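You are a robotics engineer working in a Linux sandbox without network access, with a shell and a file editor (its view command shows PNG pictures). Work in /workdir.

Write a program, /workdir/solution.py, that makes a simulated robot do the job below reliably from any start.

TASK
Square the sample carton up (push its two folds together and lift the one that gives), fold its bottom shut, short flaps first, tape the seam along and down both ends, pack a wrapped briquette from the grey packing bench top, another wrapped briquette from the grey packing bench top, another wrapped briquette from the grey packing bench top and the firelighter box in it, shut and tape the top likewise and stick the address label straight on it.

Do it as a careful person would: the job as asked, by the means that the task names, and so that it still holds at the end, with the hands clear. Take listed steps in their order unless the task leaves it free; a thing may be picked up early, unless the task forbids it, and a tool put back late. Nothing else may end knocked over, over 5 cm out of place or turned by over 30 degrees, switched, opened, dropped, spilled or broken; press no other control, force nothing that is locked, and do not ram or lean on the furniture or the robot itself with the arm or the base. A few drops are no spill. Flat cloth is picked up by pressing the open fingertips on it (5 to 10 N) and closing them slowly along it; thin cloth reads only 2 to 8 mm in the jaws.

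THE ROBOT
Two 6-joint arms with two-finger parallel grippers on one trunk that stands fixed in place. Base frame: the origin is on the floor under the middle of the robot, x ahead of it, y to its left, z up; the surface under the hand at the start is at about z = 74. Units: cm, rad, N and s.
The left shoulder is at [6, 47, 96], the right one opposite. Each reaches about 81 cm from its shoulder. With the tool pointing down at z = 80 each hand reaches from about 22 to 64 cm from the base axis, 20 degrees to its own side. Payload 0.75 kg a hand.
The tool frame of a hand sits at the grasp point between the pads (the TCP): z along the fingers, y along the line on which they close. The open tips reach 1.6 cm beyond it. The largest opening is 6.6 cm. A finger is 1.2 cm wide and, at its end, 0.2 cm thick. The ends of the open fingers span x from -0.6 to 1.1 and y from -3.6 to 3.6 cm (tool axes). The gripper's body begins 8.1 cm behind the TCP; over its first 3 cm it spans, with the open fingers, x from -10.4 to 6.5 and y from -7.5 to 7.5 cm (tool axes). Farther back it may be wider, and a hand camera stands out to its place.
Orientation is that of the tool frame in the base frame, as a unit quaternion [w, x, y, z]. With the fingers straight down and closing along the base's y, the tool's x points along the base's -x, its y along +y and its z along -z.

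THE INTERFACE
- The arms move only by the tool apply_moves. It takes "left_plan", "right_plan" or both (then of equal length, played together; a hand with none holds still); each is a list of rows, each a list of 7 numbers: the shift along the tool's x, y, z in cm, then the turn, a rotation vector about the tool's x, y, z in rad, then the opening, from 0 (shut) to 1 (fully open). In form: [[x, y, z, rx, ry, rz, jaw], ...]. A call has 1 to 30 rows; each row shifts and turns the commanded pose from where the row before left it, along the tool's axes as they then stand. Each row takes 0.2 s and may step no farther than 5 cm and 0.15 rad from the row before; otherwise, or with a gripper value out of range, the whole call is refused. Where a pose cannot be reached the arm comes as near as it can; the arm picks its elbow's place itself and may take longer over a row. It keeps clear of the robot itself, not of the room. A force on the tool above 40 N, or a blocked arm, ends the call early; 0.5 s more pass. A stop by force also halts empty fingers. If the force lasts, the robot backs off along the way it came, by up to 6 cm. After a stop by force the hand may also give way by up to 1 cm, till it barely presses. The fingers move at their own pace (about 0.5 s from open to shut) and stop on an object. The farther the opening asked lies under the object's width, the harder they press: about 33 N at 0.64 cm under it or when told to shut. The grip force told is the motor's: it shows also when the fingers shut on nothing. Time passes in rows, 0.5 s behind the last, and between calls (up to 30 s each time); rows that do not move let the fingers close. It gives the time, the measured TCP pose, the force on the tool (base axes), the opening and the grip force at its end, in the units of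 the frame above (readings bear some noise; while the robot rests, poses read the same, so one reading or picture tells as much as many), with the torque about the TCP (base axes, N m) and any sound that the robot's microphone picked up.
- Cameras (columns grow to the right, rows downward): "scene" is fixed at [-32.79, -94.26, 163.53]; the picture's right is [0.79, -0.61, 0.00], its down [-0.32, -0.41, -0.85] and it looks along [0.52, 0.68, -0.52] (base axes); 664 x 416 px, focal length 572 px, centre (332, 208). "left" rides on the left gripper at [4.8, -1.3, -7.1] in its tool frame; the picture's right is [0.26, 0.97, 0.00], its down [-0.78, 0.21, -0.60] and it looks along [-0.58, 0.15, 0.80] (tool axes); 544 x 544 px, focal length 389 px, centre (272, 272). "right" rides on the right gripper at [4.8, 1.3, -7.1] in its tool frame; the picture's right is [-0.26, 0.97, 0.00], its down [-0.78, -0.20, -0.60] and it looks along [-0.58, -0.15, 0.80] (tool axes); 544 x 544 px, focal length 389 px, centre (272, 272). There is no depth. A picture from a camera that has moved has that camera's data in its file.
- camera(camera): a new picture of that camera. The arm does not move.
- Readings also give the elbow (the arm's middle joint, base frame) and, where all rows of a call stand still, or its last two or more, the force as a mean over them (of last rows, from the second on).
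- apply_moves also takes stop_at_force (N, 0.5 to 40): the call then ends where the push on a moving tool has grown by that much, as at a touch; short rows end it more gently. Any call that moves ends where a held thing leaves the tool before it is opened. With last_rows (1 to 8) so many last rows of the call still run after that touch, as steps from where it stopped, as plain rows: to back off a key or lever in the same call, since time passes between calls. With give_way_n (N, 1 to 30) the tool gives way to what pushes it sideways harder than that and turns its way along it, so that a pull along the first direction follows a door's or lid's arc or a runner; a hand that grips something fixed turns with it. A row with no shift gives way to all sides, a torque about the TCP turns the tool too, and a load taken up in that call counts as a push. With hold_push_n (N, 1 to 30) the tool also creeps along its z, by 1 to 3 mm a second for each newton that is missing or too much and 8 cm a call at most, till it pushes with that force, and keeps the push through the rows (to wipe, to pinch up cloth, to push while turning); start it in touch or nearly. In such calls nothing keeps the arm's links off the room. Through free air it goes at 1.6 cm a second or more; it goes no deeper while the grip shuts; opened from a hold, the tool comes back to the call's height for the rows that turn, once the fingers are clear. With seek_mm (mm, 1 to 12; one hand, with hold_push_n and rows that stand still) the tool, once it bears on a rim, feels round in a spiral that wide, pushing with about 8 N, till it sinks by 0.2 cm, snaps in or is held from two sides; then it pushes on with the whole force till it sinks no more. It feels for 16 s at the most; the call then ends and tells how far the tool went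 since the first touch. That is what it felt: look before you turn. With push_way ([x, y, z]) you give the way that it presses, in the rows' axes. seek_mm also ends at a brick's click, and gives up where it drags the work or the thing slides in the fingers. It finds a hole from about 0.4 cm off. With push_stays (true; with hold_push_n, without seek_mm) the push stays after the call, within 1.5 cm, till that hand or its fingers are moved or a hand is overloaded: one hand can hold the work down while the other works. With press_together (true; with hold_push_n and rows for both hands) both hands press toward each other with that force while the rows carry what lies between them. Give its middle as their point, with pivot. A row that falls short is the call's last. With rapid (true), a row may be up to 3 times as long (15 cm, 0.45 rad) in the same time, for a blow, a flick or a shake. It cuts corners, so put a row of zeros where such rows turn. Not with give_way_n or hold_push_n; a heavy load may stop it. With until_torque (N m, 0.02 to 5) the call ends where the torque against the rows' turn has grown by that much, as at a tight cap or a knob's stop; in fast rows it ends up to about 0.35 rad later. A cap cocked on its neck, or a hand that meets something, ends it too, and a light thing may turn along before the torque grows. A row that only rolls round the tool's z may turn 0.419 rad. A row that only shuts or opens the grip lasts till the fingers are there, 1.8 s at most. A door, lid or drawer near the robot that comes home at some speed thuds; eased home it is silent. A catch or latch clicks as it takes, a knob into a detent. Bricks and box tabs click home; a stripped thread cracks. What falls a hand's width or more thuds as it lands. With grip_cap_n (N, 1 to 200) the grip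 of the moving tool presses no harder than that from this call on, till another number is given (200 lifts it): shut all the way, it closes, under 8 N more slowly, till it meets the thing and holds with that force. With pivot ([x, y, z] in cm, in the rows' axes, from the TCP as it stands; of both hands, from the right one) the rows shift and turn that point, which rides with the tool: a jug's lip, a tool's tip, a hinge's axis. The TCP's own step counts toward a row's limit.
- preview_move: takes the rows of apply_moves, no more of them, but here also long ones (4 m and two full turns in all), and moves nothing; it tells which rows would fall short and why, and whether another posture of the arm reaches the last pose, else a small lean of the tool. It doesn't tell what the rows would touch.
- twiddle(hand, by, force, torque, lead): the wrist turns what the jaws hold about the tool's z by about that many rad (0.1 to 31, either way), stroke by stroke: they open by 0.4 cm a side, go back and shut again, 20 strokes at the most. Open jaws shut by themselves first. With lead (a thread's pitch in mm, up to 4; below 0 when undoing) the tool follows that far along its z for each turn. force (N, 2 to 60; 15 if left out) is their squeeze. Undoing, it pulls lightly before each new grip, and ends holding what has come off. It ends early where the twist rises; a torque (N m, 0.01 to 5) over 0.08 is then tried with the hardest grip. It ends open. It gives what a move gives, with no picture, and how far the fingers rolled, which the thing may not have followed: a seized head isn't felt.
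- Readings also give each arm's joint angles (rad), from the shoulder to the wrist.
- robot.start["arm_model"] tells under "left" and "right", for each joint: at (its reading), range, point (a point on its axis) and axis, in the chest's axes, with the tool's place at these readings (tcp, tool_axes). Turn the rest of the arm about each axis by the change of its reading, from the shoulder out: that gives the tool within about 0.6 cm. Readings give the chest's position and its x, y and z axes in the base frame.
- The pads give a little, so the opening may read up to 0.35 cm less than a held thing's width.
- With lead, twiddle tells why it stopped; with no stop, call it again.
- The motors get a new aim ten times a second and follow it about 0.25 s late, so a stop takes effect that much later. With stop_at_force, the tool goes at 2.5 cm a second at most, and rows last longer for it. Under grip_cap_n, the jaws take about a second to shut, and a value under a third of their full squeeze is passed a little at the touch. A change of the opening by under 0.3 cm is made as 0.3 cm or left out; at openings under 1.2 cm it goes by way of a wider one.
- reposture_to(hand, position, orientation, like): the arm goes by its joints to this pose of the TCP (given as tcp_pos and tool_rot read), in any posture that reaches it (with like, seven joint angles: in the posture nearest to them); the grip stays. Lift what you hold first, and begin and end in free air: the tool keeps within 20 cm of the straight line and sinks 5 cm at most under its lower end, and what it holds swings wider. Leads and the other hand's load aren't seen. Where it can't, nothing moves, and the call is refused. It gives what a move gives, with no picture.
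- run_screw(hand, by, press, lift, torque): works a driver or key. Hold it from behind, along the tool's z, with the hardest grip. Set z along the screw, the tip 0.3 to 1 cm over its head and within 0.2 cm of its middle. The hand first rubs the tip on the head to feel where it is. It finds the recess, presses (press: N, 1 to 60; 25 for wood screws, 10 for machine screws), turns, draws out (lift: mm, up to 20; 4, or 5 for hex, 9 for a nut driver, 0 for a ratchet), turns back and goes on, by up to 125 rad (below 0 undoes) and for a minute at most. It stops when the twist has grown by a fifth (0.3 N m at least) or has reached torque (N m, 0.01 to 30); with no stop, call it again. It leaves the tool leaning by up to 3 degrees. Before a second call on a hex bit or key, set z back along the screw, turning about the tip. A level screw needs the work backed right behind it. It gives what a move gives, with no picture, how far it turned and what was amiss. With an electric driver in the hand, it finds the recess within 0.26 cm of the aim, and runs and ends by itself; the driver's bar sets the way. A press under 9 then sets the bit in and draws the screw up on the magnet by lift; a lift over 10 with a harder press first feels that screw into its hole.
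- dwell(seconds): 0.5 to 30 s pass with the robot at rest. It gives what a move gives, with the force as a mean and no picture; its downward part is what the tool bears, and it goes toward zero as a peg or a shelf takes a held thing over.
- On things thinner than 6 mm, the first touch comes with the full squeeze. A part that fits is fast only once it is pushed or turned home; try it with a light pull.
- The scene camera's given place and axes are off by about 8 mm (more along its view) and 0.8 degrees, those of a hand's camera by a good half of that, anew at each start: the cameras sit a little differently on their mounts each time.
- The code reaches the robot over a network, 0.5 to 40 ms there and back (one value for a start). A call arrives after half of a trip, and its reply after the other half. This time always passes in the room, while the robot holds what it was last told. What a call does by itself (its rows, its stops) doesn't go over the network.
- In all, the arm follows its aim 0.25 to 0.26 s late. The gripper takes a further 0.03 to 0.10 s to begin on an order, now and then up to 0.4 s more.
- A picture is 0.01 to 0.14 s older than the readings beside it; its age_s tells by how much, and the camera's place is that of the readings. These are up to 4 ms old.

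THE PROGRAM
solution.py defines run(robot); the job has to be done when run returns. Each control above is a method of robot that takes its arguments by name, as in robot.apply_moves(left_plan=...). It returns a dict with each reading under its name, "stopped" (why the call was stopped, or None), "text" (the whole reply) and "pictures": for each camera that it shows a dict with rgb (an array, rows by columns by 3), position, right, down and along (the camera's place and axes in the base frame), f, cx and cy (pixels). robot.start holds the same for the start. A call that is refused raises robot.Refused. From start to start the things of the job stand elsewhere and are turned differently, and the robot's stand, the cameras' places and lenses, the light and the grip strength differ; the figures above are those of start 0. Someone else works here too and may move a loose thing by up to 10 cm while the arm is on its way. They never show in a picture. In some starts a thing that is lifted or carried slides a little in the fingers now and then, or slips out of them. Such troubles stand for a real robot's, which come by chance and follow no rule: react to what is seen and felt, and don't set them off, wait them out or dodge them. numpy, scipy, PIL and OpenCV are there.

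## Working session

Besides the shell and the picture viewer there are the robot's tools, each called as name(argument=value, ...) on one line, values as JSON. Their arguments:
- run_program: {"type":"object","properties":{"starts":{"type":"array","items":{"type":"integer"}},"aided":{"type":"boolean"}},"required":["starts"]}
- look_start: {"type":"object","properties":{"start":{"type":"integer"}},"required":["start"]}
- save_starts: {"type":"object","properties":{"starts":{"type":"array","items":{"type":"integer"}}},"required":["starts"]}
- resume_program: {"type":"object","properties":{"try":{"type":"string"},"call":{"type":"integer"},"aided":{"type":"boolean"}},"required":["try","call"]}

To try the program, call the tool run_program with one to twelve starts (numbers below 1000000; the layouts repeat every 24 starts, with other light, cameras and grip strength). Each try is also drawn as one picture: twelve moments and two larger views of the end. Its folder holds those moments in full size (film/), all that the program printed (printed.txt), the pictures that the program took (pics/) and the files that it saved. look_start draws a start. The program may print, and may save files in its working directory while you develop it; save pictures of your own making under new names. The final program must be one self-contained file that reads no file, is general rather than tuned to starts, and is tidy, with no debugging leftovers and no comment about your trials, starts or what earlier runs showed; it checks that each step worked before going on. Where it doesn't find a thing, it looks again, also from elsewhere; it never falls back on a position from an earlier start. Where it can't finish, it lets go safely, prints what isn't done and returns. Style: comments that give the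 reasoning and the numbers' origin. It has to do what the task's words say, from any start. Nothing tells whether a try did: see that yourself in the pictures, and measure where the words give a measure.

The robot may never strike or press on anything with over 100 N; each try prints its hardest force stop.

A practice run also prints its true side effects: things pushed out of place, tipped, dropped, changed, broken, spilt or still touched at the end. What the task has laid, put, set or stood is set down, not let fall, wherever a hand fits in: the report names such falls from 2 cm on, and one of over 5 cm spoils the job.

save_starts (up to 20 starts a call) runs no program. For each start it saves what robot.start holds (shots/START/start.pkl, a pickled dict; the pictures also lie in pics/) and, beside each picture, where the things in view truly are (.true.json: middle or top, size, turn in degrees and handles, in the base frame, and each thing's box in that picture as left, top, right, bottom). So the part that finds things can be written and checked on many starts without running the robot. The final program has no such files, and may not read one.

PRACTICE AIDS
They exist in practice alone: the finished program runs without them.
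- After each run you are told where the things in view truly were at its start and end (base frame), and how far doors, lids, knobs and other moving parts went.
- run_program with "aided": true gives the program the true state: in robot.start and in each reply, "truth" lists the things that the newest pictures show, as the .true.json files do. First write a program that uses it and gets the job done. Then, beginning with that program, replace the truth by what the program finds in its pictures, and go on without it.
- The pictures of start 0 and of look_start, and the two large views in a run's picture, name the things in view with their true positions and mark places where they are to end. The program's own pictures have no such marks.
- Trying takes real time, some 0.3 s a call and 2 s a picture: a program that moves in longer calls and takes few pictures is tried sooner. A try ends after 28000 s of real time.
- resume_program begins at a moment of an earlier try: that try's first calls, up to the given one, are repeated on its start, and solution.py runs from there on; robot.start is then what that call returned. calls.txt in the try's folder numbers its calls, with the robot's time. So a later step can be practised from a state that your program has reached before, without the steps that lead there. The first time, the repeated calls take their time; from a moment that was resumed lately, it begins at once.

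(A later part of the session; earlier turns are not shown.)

View /workdir/tmp/a.png

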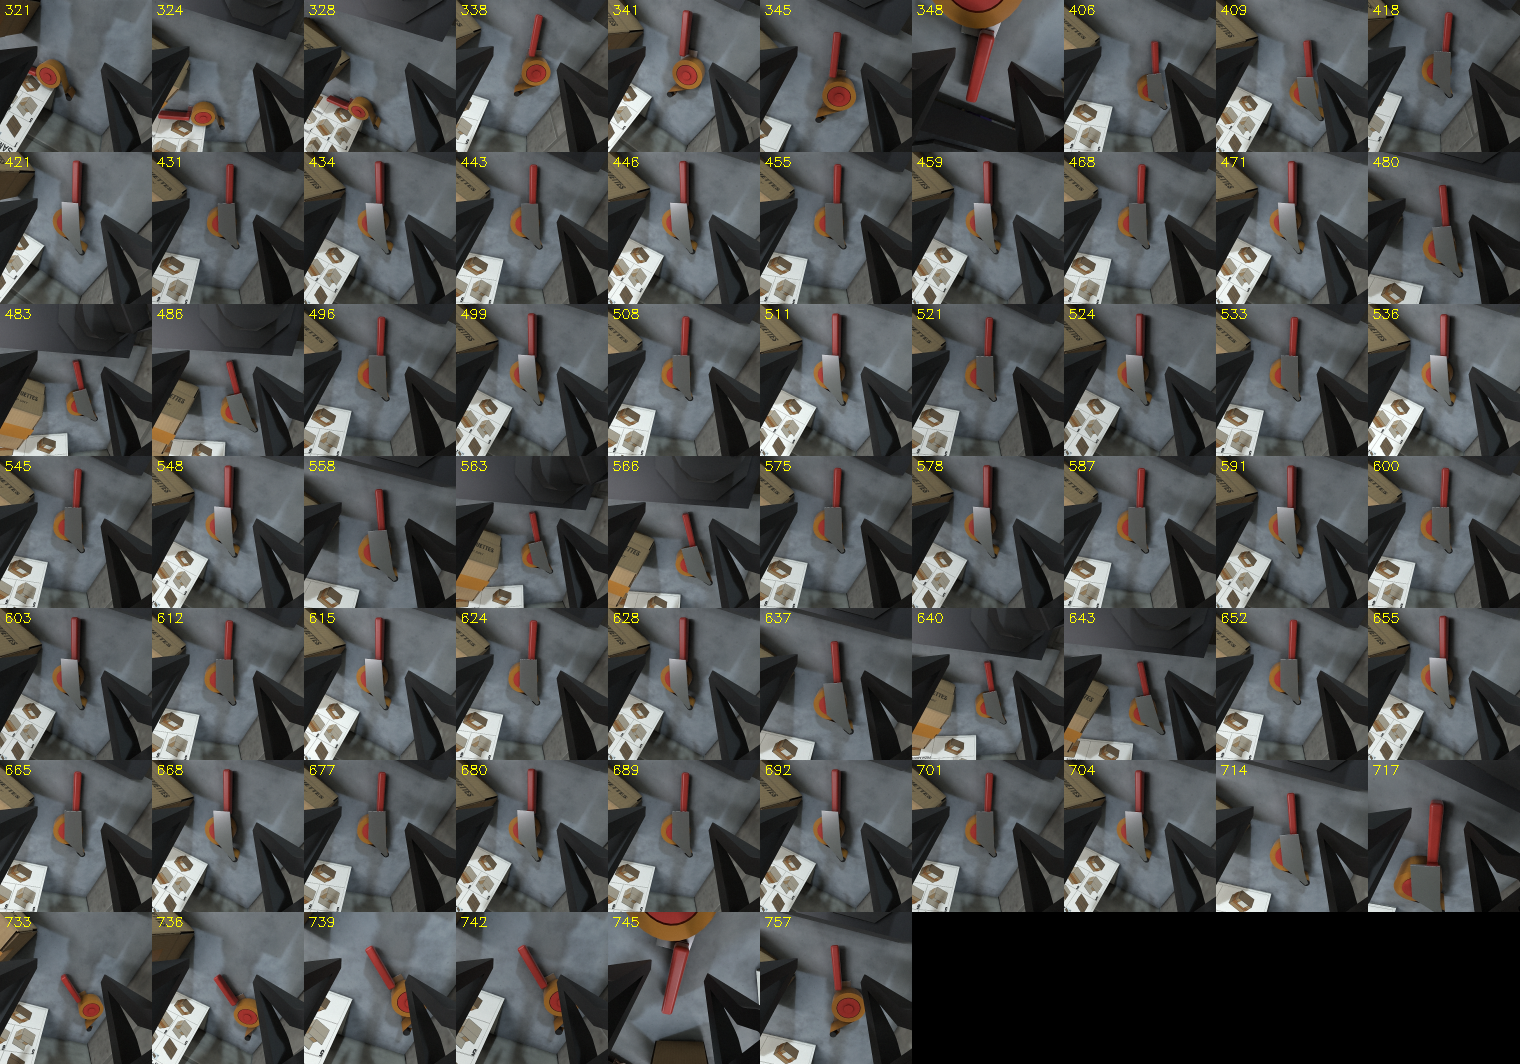

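```bash
cd /workdir; sed -n 150,215p src2/f_find.py; sed -n 380,520p src2/j_job.py
```

```text
def brick(low, high):
    return corners_of(block(Pose(), low, high))


BRIQUETTE = Kind(
    z=BENCH + 1.9, bearings=range(0, 180, 10), colour="solid", width=3.64,
    marks=[("card", 76.4, patch(4.6, 1.6, 1.5)), ("solid", 76, patch(6, 1.9, 1.5))],
    solids=[np.vstack([r * RING[:, ::-1] + u * X
                       for u, r in ((-5.9, 1.4), (-4.7, 1.9), (4.7, 1.9), (5.9, 1.4))])],
    boxes=[((-6, -1.9, -1.9), (6, 1.9, 1.9))],
    spheres=[(u, 0, 0, 1.9) for u in np.linspace(-4.1, 4.1, 4)])
# The box has a dark stripe down one side of its top, which looks like shade; the rest is fitted.
FIRELIGHTERS = Kind(
    z=BENCH + 1.5, bearings=range(0, 360, 10), colour="orange", width=4.92,
    marks=[("orange", 77, patch(4.5, 1.7, 1.5, (0, .8))), ("printed", 77, patch(4.5, 2.5, 2))],
    solids=[vec(*[(u, v, w) for u in (-4.5, 4.5)
                  for v, w in ((-.95, 1.5), (2.5, 1.5), (2.5, -1.5), (.6, -1.5))])],
    boxes=[((-4.5, -2.5, -1.5), (4.5, 2.5, 1.5))],
    spheres=[(u, v, 0, 1.5) for u in (-3, -1, 1, 3) for v in (-1, 1)])
# The gun lies on its side: x runs from the handle's middle to the head, y toward the tape roll.
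TAPE_GUN = Kind(
    z=BENCH + 2.9, bearings=range(-180, 180, 6), colour="red", width=2.16,
    marks=[("red", 78, patch(6.3, 1.1, 1.5, (.3, 0))),
           ("red", 79.3, patch(0, 0, 1.5, (13.2, 2.5), 3.75))],
    solids=[brick((-5.75, -.95, -1.55), (7, .95, 1.55)), 3.63 * RING + vec(12.95, 2.7, 2.4)],
    boxes=[((-6, -1.2, -2), (8, 1.2, 2)), ((7.8, -3, -2.9), (18.6, 7.8, 2.9)),
           ((17, -4.9, -2.9), (24.3, 2, 2.6))],
    spheres=[*[(u, 0, 0, 2.3) for u in (-4, -1, 2)],
             *[(13.3 + 2.6 * u, 2.4 + 2.6 * v, 0, 3.6) for u, v, _ in RING[::3]],
             *[(u, v, w, 1.4) for u, v in ((23, -3.6), (21, -1.5), (19.5, -3))
               for w in (-1.6, 1.6)]])
GUN_ROLL = np.vstack([5.5 * RING + vec(12.95, 2.7, w) for w in (-2.4, 2.4)])
GUN_SOLIDS = [np.vstack([GUN_ROLL] + [1.15 * RING + vec(23.1, -3.7, w) for w in (-2.4, 2.4)]),
              TAPE_GUN.solids[0]]  # the tape from the roll to the roller, and the handle


def resting(gun):
    """A pose of the gun, raised or lowered till it touches the bench."""
    return gun + (BENCH - (gun @ np.vstack(GUN_SOLIDS + [(13, 2, -2.9)]))[:, 2].min()) * Z


def fallen_gun(roll, pitch):
    """The gun as it may lie after a fall."""
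    tilt = Pose(R=about(Y, -pitch) @ about(X, roll))
    z, tape = resting(tilt).p[2], tilt @ GUN_ROLL
    half = .45 * np.ptp(tape, 0)[:2]
    marks = [("red", z + 1, patch(6, 1.3, 1.5)),
             ("warm", z + tape[:, 2].mean() + 2, patch(*half, 2, tape.mean(0)))]
    return Kind(z, marks, range(-180, 180, 6), GUN_SOLIDS, "warm", tilt=tilt)


# On either side; on either edge with its handle's end on the bench, or on the robot's plate.
FALLEN_GUNS = [fallen_gun(*how) for how in
               ((0, 0), (180, 0), (90, 7), (-90, 22), (90, -12), (-90, -7))]
# The label lies on its dark feeder, and its -x end stands out over the feeder's front.
LABEL = Kind(
    z=BENCH + 7.5, bearings=range(-85, 86, 6), colour="light",
    marks=[("light", 81.5, patch(5.7, 3.8, 2))],
    solids=[brick((-5.7, -3.8, -.02), (5.7, 3.8, 0))],
    boxes=[((-3.5, -6, -7.5), (8.5, 6, 0)), ((-5.7, -3.8, -.3), (0, 3.8, .1))],
    spheres=[(u, v, w, 2) for u, w in ((-1.5, -1.5), (3, -4.5)) for v in (-2, 2)])
STUCK_LABEL = Kind(
    z=BENCH + 2 * LID, bearings=range(0, 180, 6), colour="pale",
    marks=[("pale", BENCH + 2 * LID, patch(5.7, 3.8, 1))], solids=LABEL.solids)
GOODS = ["first briquette", "second briquette", "third briquette", "firelighter box"]
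        self.follow(self.plan("hold the flaps", [(48,), (52,)], ways, ignore=("carton",)), step=.7)
        self.bend((0, 2), 90)
        if norm(self.lag("right")) > 2:
            raise Trouble("the flaps do not go down")

    def hold_side(self):
        """Press the carton on the bench beside the gun's lane, lest the roller push it away."""
        lid = self.carton.lid

        def ways(along, turn, degrees, roll):
            toward = bearing(lid.x) + turn
            return {"right": [poke(lid @ (along, -6.2, up), toward, degrees, roll, -force * Z)
                              for up, force in ((3.5, 0), (.5, 0), (.5, 19))]}

        options = [*product((-4, -6, -8), (55, 45, 38, 32), (40, 50, 57), (0, 25, -25)),
                   *product((-9.3,), (38, 32, 26), (57, 64), (0, -25))]  # at the end of its reach
        with self.keeping_out(block(lid, (-24, -3.5, -6), (20, 3.5, 32))):
            chosen = self.plan("hold the carton", options, ways, .6, -1, touch=("carton",))
        self.follow(chosen, step=.7)

    def gun_hold(self, pose):
        """The hold on the gun, off by the few degrees that keep the wrist's roll from its ends."""
        turn, = self.choose("grasp the tape gun", [(0,), (4,), (-4,), (8,), (-8,)],
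                            lambda turn: {"left": grasp_way(pose, twisted(GUN_HOLD, turn))},
                            .8, ignore=("tape gun",), touch=("bench",))
        return twisted(GUN_HOLD, turn)

    def roll_gun(self, gun):
        """Draw the fallen gun toward its place, with a quarter turn toward its proper side.

        From its wrong side it has to be stood right on its edge, with the handle raised to make
        room for the gripper. From an edge it tips over by itself after some 30 degrees. Where only
        a slanting hand reaches it, it is just drawn nearer.
        """
        home, flipped = self.gun_home, gun.z[2] < -.5
        across = heading(bearing(gun.p - self.arms["left"].shoulder) - 90)
        turn = (bearing(home.x) - bearing(gun.x) + 180) % 360 - 180

        def ways(degrees, slant, along, way_round, part, aside):
            R = about(across, slant) @ lean(way_round * heading(bearing(gun.x)), 0)
            hold = Aim(gun.inv() @ Pose(gun @ (along, 0, 0) + .7 * Z, R), 5)
            way = tipping_way(gun, hold, degrees, part[0] * (home.p - gun.p) + aside * Y,
                              part[1] * turn, .22 * (degrees < -90))
            off = (Aim(way[-1] + (8 + along) * way_round * way[-1].x, 3) if degrees < -90 else
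                   Aim(way[-1].back(6), 5))
            return {"left": grasp_way(gun, hold) + way[1:] + [off]}

        parts = (1, 1), (.5, .5), (.8, 0), (.2, .2)  # of the way home, and of the turn
        options = list(product((3, 0, -3), (-1, 1), parts, (0, -4, 4, 8)))
        for roll in ((-97 if flipped else -58 * round(gun.y[2]), 0), (0, 15), (0, 30), (0, 45)):
            with contextlib.suppress(Trouble):
                way = self.plan("roll it", options, partial(ways, *roll), .4, -.5,
                                ignore=("tape gun",), touch=("bench",))["left"]
                break
        else:
            raise Trouble("the fallen tape gun is out of reach")
        self.begin({"left": way})
        self.go(rest=2, left=way[1])
        self.grip("left", 0)
        self.go(step=1, turn=.05, left=way[2:-1])
        self.grip("left", way[-1].gap)
        self.go(step=1, left=way[-1])
        self.note("tape gun", way[-2] @ way[1].pose.inv() @ gun)

    def seek_gun(self):
        """The gun's pose after a fall, or None. On its tape roll it may have run a long way."""
        last, views = self.things.get("tape gun", self.gun_home) @ (7, 0, 0), []
        round_carton = self.spot @ vec((14, -16, 0), (26, 4, 0), (-4, -20, 0))
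        for p in (last, self.gun_home.p, *round_carton):
            views += [self.look("left", p, p + eye) for eye in ((-10, -8, 38), (-14, 8, 34))]
            merit, _, gun = max((kind.likeliest(views, self.free_cells("tape gun", 0))
                                 for kind in FALLEN_GUNS), key=lambda match: match[0])
            if merit > .8:
                return gun
        return None

    def see_gun(self):
        """Find the gun. If it has fallen, first roll it to where it can be taken up again."""
        for _ in range(6 * self.gun_fell):
            gun = self.seek_gun()
            if not gun:
                break
            self.note("tape gun", gun)
            with contextlib.suppress(Trouble):
                self.gun_fell = not (gun.z[2] > .5 and self.gun_hold(gun))
            if not self.gun_fell:
                break
            self.roll_gun(gun)
        self.see("tape gun", "left")

    def pick_gun(self, aside=0):
        """Take the gun up, to be laid down later at its own place or so far to the left of it."""
        self.see_gun()
        self.pick("left", "tape gun", self.gun_hold(self.things["tape gun"]))
        place = self.gun_home + aside * Y
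        self.held["left"] = "tape gun", self.gun_hold(place), place

    def return_gun(self):
        """See that the gun lies at its own place, even if it has slipped on the way."""
        for _ in range(3):
            if "left" in self.held:
                self.put("left", self.held["left"][2])
            self.see_gun()
            if apart(self.things["tape gun"], self.gun_home) < 3.5:
                return
            self.pick_gun()
        raise Trouble("the tape gun does not come to lie at its place")

    def take_gun(self, legs):
        """Hold the gun over the seam. Gives its pose in the hand, as the other hand sees it."""
        if "left" not in self.held:
            self.pick_gun()
        lid, in_hand = self.carton.lid, GUN_HOLD.pose.inv()
        self.begin({"left": gun_way(lid, in_hand, sum(legs, READY) + AWAY)})
        self.go(left=gun_way(lid, in_hand, READY))
        view = self.look("right", lid @ (10, 0, 16), lid @ (-26, -3, 17))
        self.check_hold("left")
        view.mask(load=False)
        in_hand = fit_held_gun(view, self.where("left"), in_hand)
        if not in_hand:
            self.gun_swings = True
            raise Trouble("the tape gun has turned in the fingers")
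        self.burden("left", "tape gun", Aim(in_hand.inv()))
        return in_hand

    def roll_tape(self, in_hand, legs):
        """Roll the tape along the legs and down the far wall, cut it, and lift both hands off."""
        lid, pressing = self.carton.lid, ()

        def roll(*track, rest=0, times=1):
            track = [(*point[:3], *np.multiply(times, point[3:])) for point in track]
            self.go(step=.7, rest=rest, left=gun_way(lid, in_hand, track))
            self.check_hold("left")

        def drop():
            """How far the roller is under its aim. Pressing on a wall twists the gun and pries a
            weak grip open; the roller then sinks by 11 times what the pads part."""
            return self.lag("left")[2] + 11 * (self.opening("left") - TAPE_GUN.width)

        for leg in legs:
            (along, up, *how), least = leg[0], 1.5 if pressing and drop() > 1.2 else 1
```

```bash
cd /workdir; grep -n "^def \|^class \|    def " src2/h_ways.py src2/i_hand.py src2/j_job.py; wc -l src2/*.py; cat tmp/tp.py; cat tmp/q1.py
```

```text
src2/h_ways.py:11:def lean(toward, degrees):
src2/h_ways.py:16:def poke(point, toward, degrees, roll, force=(0, 0, 0)):
src2/h_ways.py:24:def squaring_ways(carton, right_lean):
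src2/h_ways.py:32:    def rocked(skew, rock, left, right, spare=.2):
src2/h_ways.py:55:def turning_way(carton, goal, degrees, higher, hand, askew, first, last):
src2/h_ways.py:65:    def hold(pose, t, out=0.0, force=0):
src2/h_ways.py:82:def short_flap_way(carton, i, most, roll):
src2/h_ways.py:94:def crease_way(carton, i, way_round, stages):
src2/h_ways.py:106:def hook(carton, i, way, degrees, slant, roll, force=0):
src2/h_ways.py:123:def hook_way(carton, i, goal, slant, roll):
src2/h_ways.py:130:def pinch_way(carton, i, degrees, height, roll):
src2/h_ways.py:138:def packing_ways(lid, n, hold, way_round):
src2/h_ways.py:176:def tipping_way(gun, hold, degrees, shift, turn, slope=0):
src2/h_ways.py:186:def swinging_way(grasp, shoulder, shift, way_round):
src2/h_ways.py:198:def gun_way(lid, in_hand, track):
src2/h_ways.py:213:def nip(label, way_round, swing, along=0.0, up=0.0, slope=20, gap=None):
src2/h_ways.py:222:def peeling_way(*how):
src2/h_ways.py:227:def laying_way(*how):
src2/i_hand.py:7:def holds(degrees, along, roll, gap):
src2/i_hand.py:13:def all_holds(name, leans, rolls):
src2/i_hand.py:19:def twisted(hold, degrees):
src2/i_hand.py:23:def grasp_way(pose, hold):
src2/i_hand.py:27:class Handler(Looker):
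src2/i_hand.py:30:    def __init__(self, robot):
src2/i_hand.py:36:    def burden(self, hand, name=None, hold=None):
src2/i_hand.py:43:    def fits(self, hand, name, pose, hold, room=.4):
src2/i_hand.py:48:    def grips(self, hand):
src2/i_hand.py:53:    def check_hold(self, hand):
src2/i_hand.py:57:    def lifting_way(self, name, pose, hold):
src2/i_hand.py:61:        def swung(shift, way_round):
src2/i_hand.py:65:        def tipped(degrees, aside, turn):
src2/i_hand.py:80:    def pick(self, hand, name, hold):
src2/i_hand.py:99:    def let_go(self, hand, spare):
src2/i_hand.py:105:    def put(self, hand, pose):
src2/i_hand.py:113:    def places(self, name, near, keep_out):
src2/i_hand.py:125:    def shift(self, name, places):
src2/i_hand.py:143:    def nearer_hand(self, name):
src2/i_hand.py:146:    def recover(self):
src2/j_job.py:7:def apart(a, b):
src2/j_job.py:12:def turns(start, goal):
src2/j_job.py:16:def sliding(start, goal, count=9):
src2/j_job.py:27:class Job(Handler):
src2/j_job.py:30:    def __init__(self, robot):
src2/j_job.py:41:    def standing(self, up, spot=None):
src2/j_job.py:46:    def choose_spot(self):
src2/j_job.py:52:        def worth(spot):
src2/j_job.py:62:    def flat_room(self, poses):
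src2/j_job.py:68:    def slides(self, start, goal):
src2/j_job.py:73:    def squaring_room(self, pose, beat):
src2/j_job.py:83:    def squaring_route(self):
src2/j_job.py:109:    def clear(self, keep_out):
src2/j_job.py:117:    def drag(self, goal):
src2/j_job.py:124:        def way(hand, along, across, degrees, roll):
src2/j_job.py:134:        def options(*alongs):
src2/j_job.py:160:    def make_room(self):
src2/j_job.py:187:    def square(self):
src2/j_job.py:206:    def carry(self, goal):
src2/j_job.py:236:    def stand(self, up):
src2/j_job.py:247:    def bend(self, flaps, degrees):
src2/j_job.py:253:    def fold_short(self, end):
src2/j_job.py:259:        def way(hand, *how):
src2/j_job.py:273:    def crease(self, i):
src2/j_job.py:289:    def long_flaps(self):
src2/j_job.py:293:    def backing(self, i):
src2/j_job.py:297:        def ways(along, depth, turn, degrees, roll):
src2/j_job.py:306:    def holding_down(self, i):
src2/j_job.py:312:    def swing_long(self, i, goal, seconds, steady):
src2/j_job.py:320:        def ways(*how):
src2/j_job.py:347:    def fold_long(self, end):
src2/j_job.py:359:    def open_top(self):
src2/j_job.py:370:    def hold_seam(self):
src2/j_job.py:374:        def ways(degrees):
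src2/j_job.py:385:    def hold_side(self):
src2/j_job.py:389:        def ways(along, turn, degrees, roll):
src2/j_job.py:400:    def gun_hold(self, pose):
src2/j_job.py:407:    def roll_gun(self, gun):
src2/j_job.py:418:        def ways(degrees, slant, along, way_round, part, aside):
src2/j_job.py:444:    def seek_gun(self):
src2/j_job.py:456:    def see_gun(self):
src2/j_job.py:470:    def pick_gun(self, aside=0):
src2/j_job.py:477:    def return_gun(self):
src2/j_job.py:488:    def take_gun(self, legs):
src2/j_job.py:505:    def roll_tape(self, in_hand, legs):
src2/j_job.py:509:        def roll(*track, rest=0, times=1):
src2/j_job.py:514:        def drop():
src2/j_job.py:546:    def tack(self, end):
src2/j_job.py:557:    def tape(self, end):
src2/j_job.py:576:    def pack(self, n):
src2/j_job.py:592:        def first_fit(pose):
src2/j_job.py:618:    def labelling_ways(self):
src2/j_job.py:622:        def clear(hand, way, thing, bend):
src2/j_job.py:638:    def push_aside(self):
src2/j_job.py:647:        def ways(hand, degrees):
src2/j_job.py:660:    def peel_label(self):
src2/j_job.py:674:    def lay_label(self):
src2/j_job.py:683:    def stuck_label(self):
src2/j_job.py:693:    def label(self):
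src2/j_job.py:704:    def check_label(self):
src2/j_job.py:710:    def press_on(self, label):
src2/j_job.py:715:        def ways(turn):
src2/j_job.py:725:    def steps(self):
src2/j_job.py:726:        def shut(end, name):
src2/j_job.py:738:    def finish(self):
src2/j_job.py:748:    def attempt(self, what, step, *args):
src2/j_job.py:762:def run(robot):
   143 src2/a_geom.py
   180 src2/b_arm.py
   347 src2/c_bot.py
    77 src2/d_things.py
   210 src2/e_view.py
   281 src2/f_find.py
   164 src2/g_look.py
   231 src2/h_ways.py
   160 src2/i_hand.py
   774 src2/j_job.py
    71 src2/z_dev.py
  2638 total
src=open('/workdir/sim.py').read().split("for st in sys.argv")[0];exec(src)
WS=[24,25,26,27,28,53,30,31,56,33,58,59,60,61,39,64,65,67,44,69,70,71,86,90,105]
Ideal.choose_spot=Job.choose_spot;Ideal.choose=Mover.choose
for st in WS[int(sys.argv[1])::2]:
    o=''
    for k,goal in((0,TOP),(1,TOP),(0,BOTTOM),(1,BOTTOM)):
        r=R();r.start,S=world(st);j=Ideal(r);j.__dict__.update(unplain(S));j.choose_spot()
        for n in GOODS: j.note(n,None)
        c=Carton(j.standing(TOP),90);c.flaps[BOTTOM][:]=90;c=c.toppled()[k];j.note_carton(c)
        try: j.carry(j.standing(goal));o+=f' y{c.pose.y[2]:.0f}>{goal} ok'
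        except Trouble as e: o+=f' y{c.pose.y[2]:.0f}>{goal} NO'
    print(st,o,flush=True)
src=open('/workdir/sim.py').read().split("for st in sys.argv")[0];exec(src)
st=1;j0=jobat(105,717,211);r=R();r.start=j0.robot.start;j=Ideal(r);j.__dict__.update({k:v for k,v in j0.__dict__.items() if k!='robot'})
g=flat((23.24,49.45),-6.5,FALLEN_GUNS[4].z)@FALLEN_GUNS[4].tilt;j.note('tape gun',g);Ideal.loud=2
j.roll_gun(g);g=j.things['tape gun'];print(g.p,g.x,g.z,j.gun_home.p)
```

```bash
cd /workdir; sed -n 1,22p src2/h_ways.py; sed -n 155,212p src2/h_ways.py; cat src2/i_hand.py; sed -n 520,575p src2/j_job.py; sed -n 725,774p src2/j_job.py
```

```text
# ----------------------------------------------------------------------------------------------
# Ways of the hands on the carton. All angles are in degrees.
# ----------------------------------------------------------------------------------------------

BALL = FINGER[0, :3] * vec(1, 0, 1)  # the middle of the shut fingertips' round end
TOE, HEEL = vec(-.3, 0, 1.6), vec(.8, 0, 1.6)  # the tips' edges; the heel is on the camera's side


def lean(toward, degrees):
    """Tool axes with the fingers leaning from straight down, and the camera underneath."""
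    return axes(toward * sin(degrees) - Z * cos(degrees), y=np.cross(Z, toward))


def poke(point, toward, degrees, roll, force=(0, 0, 0)):
    """The aim that has the shut fingertips at a point.

    Hard presses are made with the tips edge-on: pressed flatwise, a thin tip catches in the card.
    """
    return Aim(placed(lean(heading(toward), degrees) @ about(Z, roll), BALL, point), 0, force)

GUN_HOLD = Aim(Pose((6, 0, 1), lean(-X, -3)), 5.5)
GUN_ROLLER, GUN_MIDDLE = vec(23.1, -3.7, 0), vec(11.5, 1, 0)
GUN_HAVEN = vec(40, 52, BENCH)  # the open bench before the left shoulder
# The roller's tracks, as (along the seam, above its height on the lid, the gun's tilt ahead, force
# along, force up). Tape sticks from about 5 N on. Unrolling it makes the roller trail by over 1 cm,
# so it is lifted well past each edge before it presses again. Each leg ends with such a new press.
END = LENGTH / 2 + BOARD + 1.15
READY = ((9, 7, 28, 0, 0),)
TO_FAR_WALL = ((10, 0, 15, 1.5, -7), (13.5, 0, 18, 1.5, -2), (14.5, .5, 30, 1, 0),
               (14, .5, 72, 1, 0), (13.6, -2.9, 75, 0, -1), (END, -2.9, 75, 0, -1),
               (END, -2.9, 75, -5.5, -1))
TO_MIDDLE = ((8, 3.5, 35, 0, 0), (-1, 4, 25, 0, 0), (-1, 0, 25, 0, 0), (-1, 0, 25, 0, -7))
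TO_NEAR_WALL = ((8, 3.5, 35, 0, 0), (0, 4, 25, 0, 0), (-13, 5, -5, 0, 0), (-14.7, 4, -35, 0, 0),
                (-14.2, -6.1, -35, 0, 0), (-END, -6.1, -35, 0, 0), (-END, -6.1, -35, 6.5, 0))
TO_LID = ((-END, -1.6, -35, 6.5, 1), (-12.6, -1.6, -35, 0, 1), (-12.8, 1.6, -20, 0, 1),
          (-9.3, 1.3, 5, 1, 0), (-9.3, 0, 5, 1, 0), (-9.3, 0, 5, 1, -7))
TACK, STRIP = (TO_MIDDLE, TO_FAR_WALL), (TO_NEAR_WALL, TO_LID, TO_FAR_WALL)
TAIL = -5.9  # the roller's height that gives the leaflet's 5 cm of tape down the far wall
AWAY = ((16, TAIL, 45, 0, 0), (20, 9, 45, 0, 0))


def tipping_way(gun, hold, degrees, shift, turn, slope=0):
    """Roll the gun about its handle while the bench bears its head, and slide and turn it."""
    level = rotvec(axes(heading(bearing(gun.x)) - slope * Z, x=Z) @ axes(gun.x, x=Z).T)
    way = []
    for t in np.linspace(0, 1, 7):
        R = about(Z, t * turn) @ rot(t * level) @ gun.R @ about(X, t * degrees)
        way.append(resting(Pose(gun.p + t * shift, R)) @ hold.pose)
    return way


def swinging_way(grasp, shoulder, shift, way_round):
    """Swing the gun round on the bench till it lies across the arm, and tip it up by the wrist.

    The bench bears its head till its weight lies on one pad, and cannot turn it between the two.
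    """
    ahead, way = heading(bearing(grasp.p + shift - shoulder)), [grasp]
    for degrees in (0, 15, 30, 45, 62):
        tool = Pose(grasp.p + shift, lean(ahead, degrees) @ about(Z, 90 * way_round))
        way.append(resting(tool @ GUN_HOLD.pose.inv()) @ GUN_HOLD.pose)
    return way


def gun_way(lid, in_hand, track):
    """The hand's way for a track of the roller; in_hand is the gun's pose in the tool frame."""
    way = []
    for along, up, tilt, push, lift in track:
        roller = lid @ (along, 0, up + 1.15)
        gun = placed(about(lid.y, tilt) @ axes(lid.y, x=-Z), GUN_ROLLER, roller)
        tool = gun @ in_hand.inv()
        aim = Aim(tool, 0, push * lid.x + lift * Z, in_hand @ GUN_ROLLER)
        aim.push += Aim(tool, 0, 3.5 * Z, in_hand @ GUN_MIDDLE).push
        # The pads twist by 3.5 degrees for each N m.
        aim.pose = tool.turned(about(lid.y, .035 * aim.push[3:] @ lid.y), tool.p)
        way.append(aim)
    return way




# ----------------------------------------------------------------------------------------------
# Picking things up and setting them down
# ----------------------------------------------------------------------------------------------

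def holds(degrees, along, roll, gap):
    """Aims on a briquette or the box, both ways round: leaning along it, off its middle, rolled."""
    return [Aim(Pose(R=about(X, roll)) @ Pose((side * along, 0, .7), lean(side * X, degrees)), gap)
            for side in (1, -1)]


def all_holds(name, leans, rolls):
    """Where the fully open jaws have no room, 1.4 cm more than the thing's width must do."""
    return [hold for gap in (OPEN, KINDS[name].width + 1.4) for roll in rolls for grasp in leans
            for hold in holds(*grasp, roll, gap)]


def twisted(hold, degrees):
    return Aim(hold.pose @ Pose(R=about(Z, degrees)), hold.gap)


def grasp_way(pose, hold):
    return [Aim((pose @ hold.pose).back(off), hold.gap) for off in (7, 0)]


class Handler(Looker):
    """Grasps and carries the loose things, and gets the hands free again after trouble."""

    def __init__(self, robot):
        super().__init__(robot)
        self.held = {}  # for each hand that holds a thing: its name, the hold, where it came from
        self.gun_fell = False
        self.gun_swings = False  # whether the grip has proved too weak to lift the gun level

    def burden(self, hand, name=None, hold=None):
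        """Count a thing in with a hand's hull, or with no name take it off."""
        spheres = np.zeros((0, 4)) if name is None else KINDS[name].spheres
        centres = (hold.pose if hold else Pose()).inv() @ spheres[:, :3]
        self.arms[hand].load = np.column_stack([centres, spheres[:, 3]])
        self.arms[hand].haven = GUN_HAVEN if name == "tape gun" else None

    def fits(self, hand, name, pose, hold, room=.4):
        """Whether the hand has room to take a thing at this pose, or to let go of it."""
        ways = {hand: grasp_way(pose, hold)}
        return self.rate(ways, room, ignore=(name,), poke=("bench",))[0] > room

    def grips(self, hand):
        width = KINDS[self.held[hand][0]].width  # a box that has fallen on its side is 2.9 cm wide
        most = OPEN if len(self.arms[hand].load) else width + .7  # once lifted, it may pry the jaws
        return min(width, 2.9) - .7 < self.opening(hand) < most

    def check_hold(self, hand):
        if not self.grips(hand):
            raise Trouble(f"the {self.held[hand][0]} is not in the hand")

    def lifting_way(self, name, pose, hold):
        """Level, the gun's weight all but turns it in the fingers. So it is tipped up first."""
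        arm = self.arms["left"]

        def swung(shift, way_round):
            way = swinging_way(pose @ hold.pose, arm.shoulder + arm.shift, shift, way_round)
            return {"left": way + [way[-1] + 8 * Z]}

        def tipped(degrees, aside, turn):
            way = tipping_way(pose, hold, degrees, aside * Y, turn)
            return {"left": way + [way[-1] + 10 * Z]}

        if name == "tape gun":
            shifts = sorted(vec(*product(range(-9, 13, 3), range(-10, 11, 2), [0])), key=norm)
            with contextlib.suppress(Trouble):
                return self.plan("swing the tape gun round", product(shifts, (1, -1)), swung, .6,
                                 touch=("bench",))["left"]
            if self.gun_swings:  # tipped as it lies, it has a longer way through the air
                options = product((65, -65), (0, 4, -4, 8), (0, 25, -25))
                return self.plan("tip the tape gun", options, tipped, 1, -1,
                                 touch=("bench",))["left"]
        return grasp_way(pose, Aim(hold.pose))[::-1]

    def pick(self, hand, name, hold):
        """Lift a thing, after a last look from 7 cm off: it may have been moved meanwhile."""
        kind, pose = KINDS[name], self.things[name]
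        self.begin({hand: grasp_way(pose, hold)})
        self.wait(.5)
        now, share = kind.refine([self.shoot(hand)], pose.p, bearing(pose.x))
        if share < .3 or norm(now.p - pose.p) > 2.2:
            raise Trouble(f"the {name} is no longer where it was")
        self.go(step=1.5, rest=2, **{hand: grasp_way(now, hold)})
        self.held[hand] = name, hold, now
        self.grip(hand, 0)
        self.check_hold(hand)
        self.note(name, None)
        # Lifted level, the gun swings round in a grip of under 27 N.
        self.gun_swings |= name == "tape gun" and self.reply["left_gripper_force"] < 27
        self.burden(hand, name, hold)
        self.go(step=1, **{hand: self.lifting_way(name, now, hold)})
        self.check_hold(hand)

    def let_go(self, hand, spare):
        """Open by just so much, lest a finger push the thing or its neighbours."""
        name = self.held.pop(hand)[0]
        self.burden(hand)
        self.grip(hand, min(KINDS[name].width + spare, OPEN))

    def put(self, hand, pose):
        name, hold, _ = self.held[hand]
        self.follow({hand: self.lifting_way(name, pose + .1 * Z, hold)[::-1]}, step=1.2, rest=2)
        self.check_hold(hand)
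        self.let_go(hand, 1.4)
        self.note(name, pose)
        self.go(**{hand: self.aim(hand).back(7)})

    def places(self, name, near, keep_out):
        """Free places for a thing, the nearest first, well inside the bench since it may roll."""
        free = self.usable & (MAP[..., 0] > self.front + 2.5)
        free &= away_from(self.boxes(name) + keep_out, 4.6)
        cells = MAP[::3, ::3][(free & (MAP[..., 0] > self.front + 6))[::3, ::3]]
        for p in cells[np.argsort(norm(cells - near * vec(1, 1, 0)))]:
            for degrees in (-30, 0, -60, 30):
                ends = p + np.outer((-1, 1), 4 * heading(degrees))
                ends = np.int32((ends - MAP[0, 0]) / CELL + .5)
                if (ends[:, :2] < free.shape).all() and free[ends[:, 0], ends[:, 1]].all():
                    yield flat(p, degrees, KINDS[name].z)

    def shift(self, name, places):
        """Move a thing to the first of the places at which one of the hands can set it down."""
        options = all_holds(name, ((0, 0), (15, 0), (30, 0), (15, -3), (15, 3)),
                            (0, 10, -10, 20, -20, 30, -30))
        now = self.things[name]
        for room in (.5, .1, -.3):  # the hull is a little larger than the hand
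            grasps = [(hand, hold) for hand in HANDS for hold in islice(
                (hold for hold in options if self.fits(hand, name, now, hold, room)), 6)]
            if grasps:
                break
        for place in places if grasps else ():
            for (hand, hold), pose in product(grasps, (place, place @ Pose(R=about(Z, 180)))):
                reach = norm((pose.p - self.arms[hand].shoulder)[:2])
                if reach < 58 and self.fits(hand, name, pose, hold, room):
                    self.pick(hand, name, hold)
                    return self.put(hand, pose)
        raise Trouble(f"there is no room to move the {name}")

    def nearer_hand(self, name):
        return "left" if name in self.things and self.things[name].p[1] > 0 else "right"

    def recover(self):
        """After trouble: stop pressing, put back what is held, and get the hands clear."""
        slipped = "left the tool" in str(self.reply.get("stopped"))
        for hand in HANDS:
            self.settle(hand)
        for hand, (name, hold, origin) in list(self.held.items()):
            if self.grips(hand) and not slipped:
                self.put(hand, origin)
            else:  # it will be looked for under the hand
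                lost = self.where(hand) @ hold.pose.inv()
                self.note(name, flat(lost.p, bearing(lost.x), origin.p[2]))
                self.gun_fell |= name == "tape gun"
                self.let_go(hand, OPEN)
        for hand in HANDS:
            self.retreat(hand)
            (along, up, *how), least = leg[0], 1.5 if pressing and drop() > 1.2 else 1
            for times in (least, least + .4, 2.2):  # tape that has stuck is heard to unroll
                if times > least:
                    roll(leg[0], *pressing, times=0)
                roll(*pressing * 2, leg[0], times=times)
                if not pressing or "rip" in self.heard:
                    break
            if up < 0:  # the tape tears if it leaves the wall over 2 cm before the edge
                roll((along, up + np.clip(drop() - .6, 0, 2.2), *how), times=times)
            roll(*leg[1:], rest=2)
            # The hand's lag tells where the card really is, and 1 cm makes 4 N.
            pressing, normal = leg[-1:], lid.x if leg[-1][1] else Z
            lid = lid - normal * np.clip(self.lag("left") @ normal, -.8, .8)
        roll((END, -4, *pressing[0][2:]))
        # Too low, the tape roll would meet the carton's edge before the blade cuts.
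        up = min(TAIL + drop(), -4)
        roll((END, up, *pressing[0][2:]))
        # Tilting the gun back brings its blade onto the tape, at about 42 degrees.
        for tilt in range(53, 30, -3):
            roll((END, up, tilt, -3, 0))
            if "snap" in self.heard:
                break
        roll(*AWAY, rest=3)
        self.go(step=1, right=[self.aim("right") + up * Z - back * lid.x
                               for up, back in ((0, 0), (1.5, 0), (6, 2.5))])

    def tack(self, end):
        """One hand cannot hold the flaps shut and keep out of the gun's lane as well. So a first
        piece of tape, over the seam's far half, holds them for the long one."""
        self.stand(end)
        in_hand = self.take_gun(TACK)
        self.hold_seam()
        self.roll_tape(in_hand, TACK)
        self.see_carton()
        if min(self.carton.flaps[end][::2]) < 80:
            raise Trouble("the tape does not hold the flaps")

    def tape(self, end):
        """One strip up the near wall, along the whole seam and down the far wall."""
        self.stand(end)
        in_hand = self.take_gun(STRIP)
        self.hold_side()
        self.roll_tape(in_hand, STRIP)
        self.attempt("put the tape gun back", self.return_gun)
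        views, lid = self.see_carton(), self.carton.lid
        for aside in (0, 6, None):  # a finger may hide an end
            if taped(views, lid):
                return
            if aside is not None:
                views += [self.look(hand, lid @ (14 * side, aside, -7),
                                    lid @ (25 * side, 7 * side, 15))
                          for hand, side in zip(HANDS, (1, -1))]
        raise Trouble("the tape is not all along the seam and down both ends")

    # -- packing

    def steps(self):
        def shut(end, name):
            return [(f"fold the {name}'s short flaps", self.fold_short, end),
                    (f"fold the {name}'s long flaps", self.fold_long, end),
                    (f"tack the {name} shut", self.tack, end), (f"tape the {name}", self.tape, end)]

        return [("find the things", self.survey), ("make room", self.make_room),
                ("square the carton", self.square), *shut(BOTTOM, "bottom"),
                ("turn the carton over and open its top", self.open_top),
                *[(f"pack the {name}", self.pack, n) for n, name in enumerate(GOODS)],
                *shut(TOP, "top"), ("stick the label on", self.label),
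                ("have it straight", self.check_label)]

    def finish(self):
        self.recover()
        if self.laying:  # a label that could not be laid on goes back to its feeder
            hand, peeling, _ = self.laying
            self.follow({hand: peeling[::-1]}, step=.5)
            self.burden(hand)
            self.laying = None
        for hand in HANDS:
            self.park(hand)

    def attempt(self, what, step, *args):
        """Whether a step worked. After each failure the hands are freed and it begins anew."""
        for failures in range(ATTEMPTS):
            self.slack = min(.4 * failures, 1)  # the hull is about that much larger than the hand
            try:
                step(*args)
                return True
            except (Trouble, self.robot.Refused, ValueError) as trouble:  # the last: a fit failed
                print(f"Trying to {what}: {trouble}.")
                with contextlib.suppress(Trouble, self.robot.Refused):
                    self.recover()
        return False


def run(robot):
    """Do the steps in their order. Whatever happens, end with the gun back and the hands clear."""
    job = Job(robot)
    steps = job.steps()
    while steps and job.attempt(*steps[0]):
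        del steps[0]
    tidying = [("put the tape gun back", job.return_gun)] if job.gun_home else []
    tidying.append(("get the hands clear", job.finish))
    steps += [step for step in tidying if not job.attempt(*step)]
    if steps:
        print("Not done: " + "; ".join(step[0] for step in steps) + ".")
    else:
        print("The carton is packed, taped and labelled.")
```

```bash
cd /workdir; cat tmp/fg.py; echo ----; cat tmp/cl.py; echo ----; cat tmp/red.py; echo ---; cat runs/111_start248/printed.txt; cat runs/111_start232/printed.txt; ls runs/111_start248/pics | wc -l; ls tmp/*.py | tr '\n' ' '
```

```text
# pictures of the held gun in final runs: right camera near lid@(-26,-3,17) with much red
import sys,glob,cv2,json,numpy as np
ims=[]
for d in sys.argv[1:]:
    r,s=d.split(':')
    for f in sorted(glob.glob(f'runs/{r}_start{s}/pics/*right.png')):
        J=json.load(open(f[:-3]+'json'))
        if J['position'][2]<96 or J['along'][2]<-.25: continue
        im=cv2.resize(cv2.imread(f),None,fx=.48,fy=.48,interpolation=cv2.INTER_AREA);cv2.putText(im,s+' '+f.split('/')[-1][:-10],(4,14),0,.5,(0,255,255));ims.append(im)
c=5
while len(ims)%c: ims.append(0*ims[0])
cv2.imwrite('/workdir/tmp/a.png',np.vstack([np.hstack(ims[i:i+c]) for i in range(0,len(ims),c)]))
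----
import sys
r,s=sys.argv[1].split(':');a,b=map(int,sys.argv[2].split('-'))
L=open(f'/workdir/runs/{r}_start{s}/calls.txt').read().split('\n');o=''
for l in L[a-1:b]:
    if not l: break
    n,t,_,k=l.split()[:4]
    if k!='dwell': o+=f'{n}{k[0]}{float(t):.0f} '
print(o)
----
# left pictures that show much of the gun's red
import sys,glob,cv2,numpy as np
r,s=sys.argv[1].split(':');a,b=map(int,sys.argv[2].split('-'));c=int(sys.argv[3]);k=float(sys.argv[4]);ims=[]
for f in sorted(glob.glob(f'runs/{r}_start{s}/pics/*left.png'),key=lambda f:int(f.split('/')[-1].split('_')[0])):
    n=int(f.split('/')[-1].split('_')[0])
    if not a<=n<=b: continue
    im=cv2.imread(f);B,G,R=np.log(im+6.).transpose(2,0,1)
    if ((R-G>.7)&(G-B<.3)).sum()<500: continue
    im=cv2.resize(im,None,fx=k,fy=k,interpolation=cv2.INTER_AREA);cv2.putText(im,str(n),(4,14),0,.45,(0,255,255));ims.append(im)
while len(ims)%c: ims.append(0*ims[0])
cv2.imwrite('/workdir/tmp/a.png',np.vstack([np.hstack(ims[i:i+c]) for i in range(0,len(ims),c)]))
---
Trying to tape the bottom: stopped in row 10 (left hand): the held thing left the tool; the commanded pose is now the measured one.
Trying to put the tape gun back: stopped in row 29 (left hand): the force on the tool passed its limit at 40 N (the readings are from after the stop); the commanded pose is now the measured one.
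Trying to put the tape gun back: the tape gun is not in the hand.
Trying to put the tape gun back: there is no room to grasp the tape gun.
Trying to put the tape gun back: stopped in row 12 (left hand): the held thing left the tool; the commanded pose is now the measured one.
The carton is packed, taped and labelled.
Trying to tack the bottom shut: stopped in row 7 (left hand): the held thing left the tool; the commanded pose is now the measured one.
Trying to tack the bottom shut: the tape gun is not to be seen.
Trying to tack the bottom shut: the tape gun is not to be seen.
Trying to tack the bottom shut: the tape gun is not to be seen.
Trying to tack the bottom shut: the tape gun is not to be seen.
Trying to put the tape gun back: the tape gun is not to be seen.
Trying to put the tape gun back: the tape gun is not to be seen.
Trying to put the tape gun back: the tape gun is not to be seen.
Trying to put the tape gun back: the tape gun is not to be seen.
Trying to put the tape gun back: the tape gun is not to be seen.
Not done: tack the bottom shut; tape the bottom; turn the carton over and open its top; pack the first briquette; pack the second briquette; pack the third briquette; pack the firelighter box; fold the top's short flaps; fold the top's long flaps; tack the top shut; tape the top; stick the label on; have it straight; put the tape gun back.
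390
tmp/allwhy.py tmp/before.py tmp/bx.py tmp/bx2.py tmp/cf.py tmp/cl.py tmp/cv.py tmp/e.py tmp/e1.py tmp/e2.py tmp/e3.py tmp/e4.py tmp/e5.py tmp/e6.py tmp/edge.py tmp/ex.py tmp/fe.py tmp/feas.py tmp/fg.py tmp/final1.py tmp/final_108.py tmp/final_111.py tmp/fitk.py tmp/fl.py tmp/fl2.py tmp/fl3.py tmp/g.py tmp/g1.py tmp/g2.py tmp/g81.py tmp/gf.py tmp/gf2.py tmp/gr.py tmp/gr2.py tmp/gs.py tmp/gs2.py tmp/gs3.py tmp/gt.py tmp/hg.py tmp/hs.py tmp/k.py tmp/l9.py tmp/lab.py tmp/lay.py tmp/lo.py tmp/nw.py tmp/p1.py tmp/pk.py tmp/pkall.py tmp/pv.py tmp/pvw.py tmp/q.py tmp/q1.py tmp/q2.py tmp/q3.py tmp/q4.py tmp/q5.py tmp/red.py tmp/same.py tmp/seeall.py tmp/sh.py tmp/sol171.py tmp/sq.py tmp/sq2.py tmp/sqf.py tmp/sql.py tmp/sw.py tmp/t.py tmp/tp.py tmp/tt.py tmp/wg.py 
```

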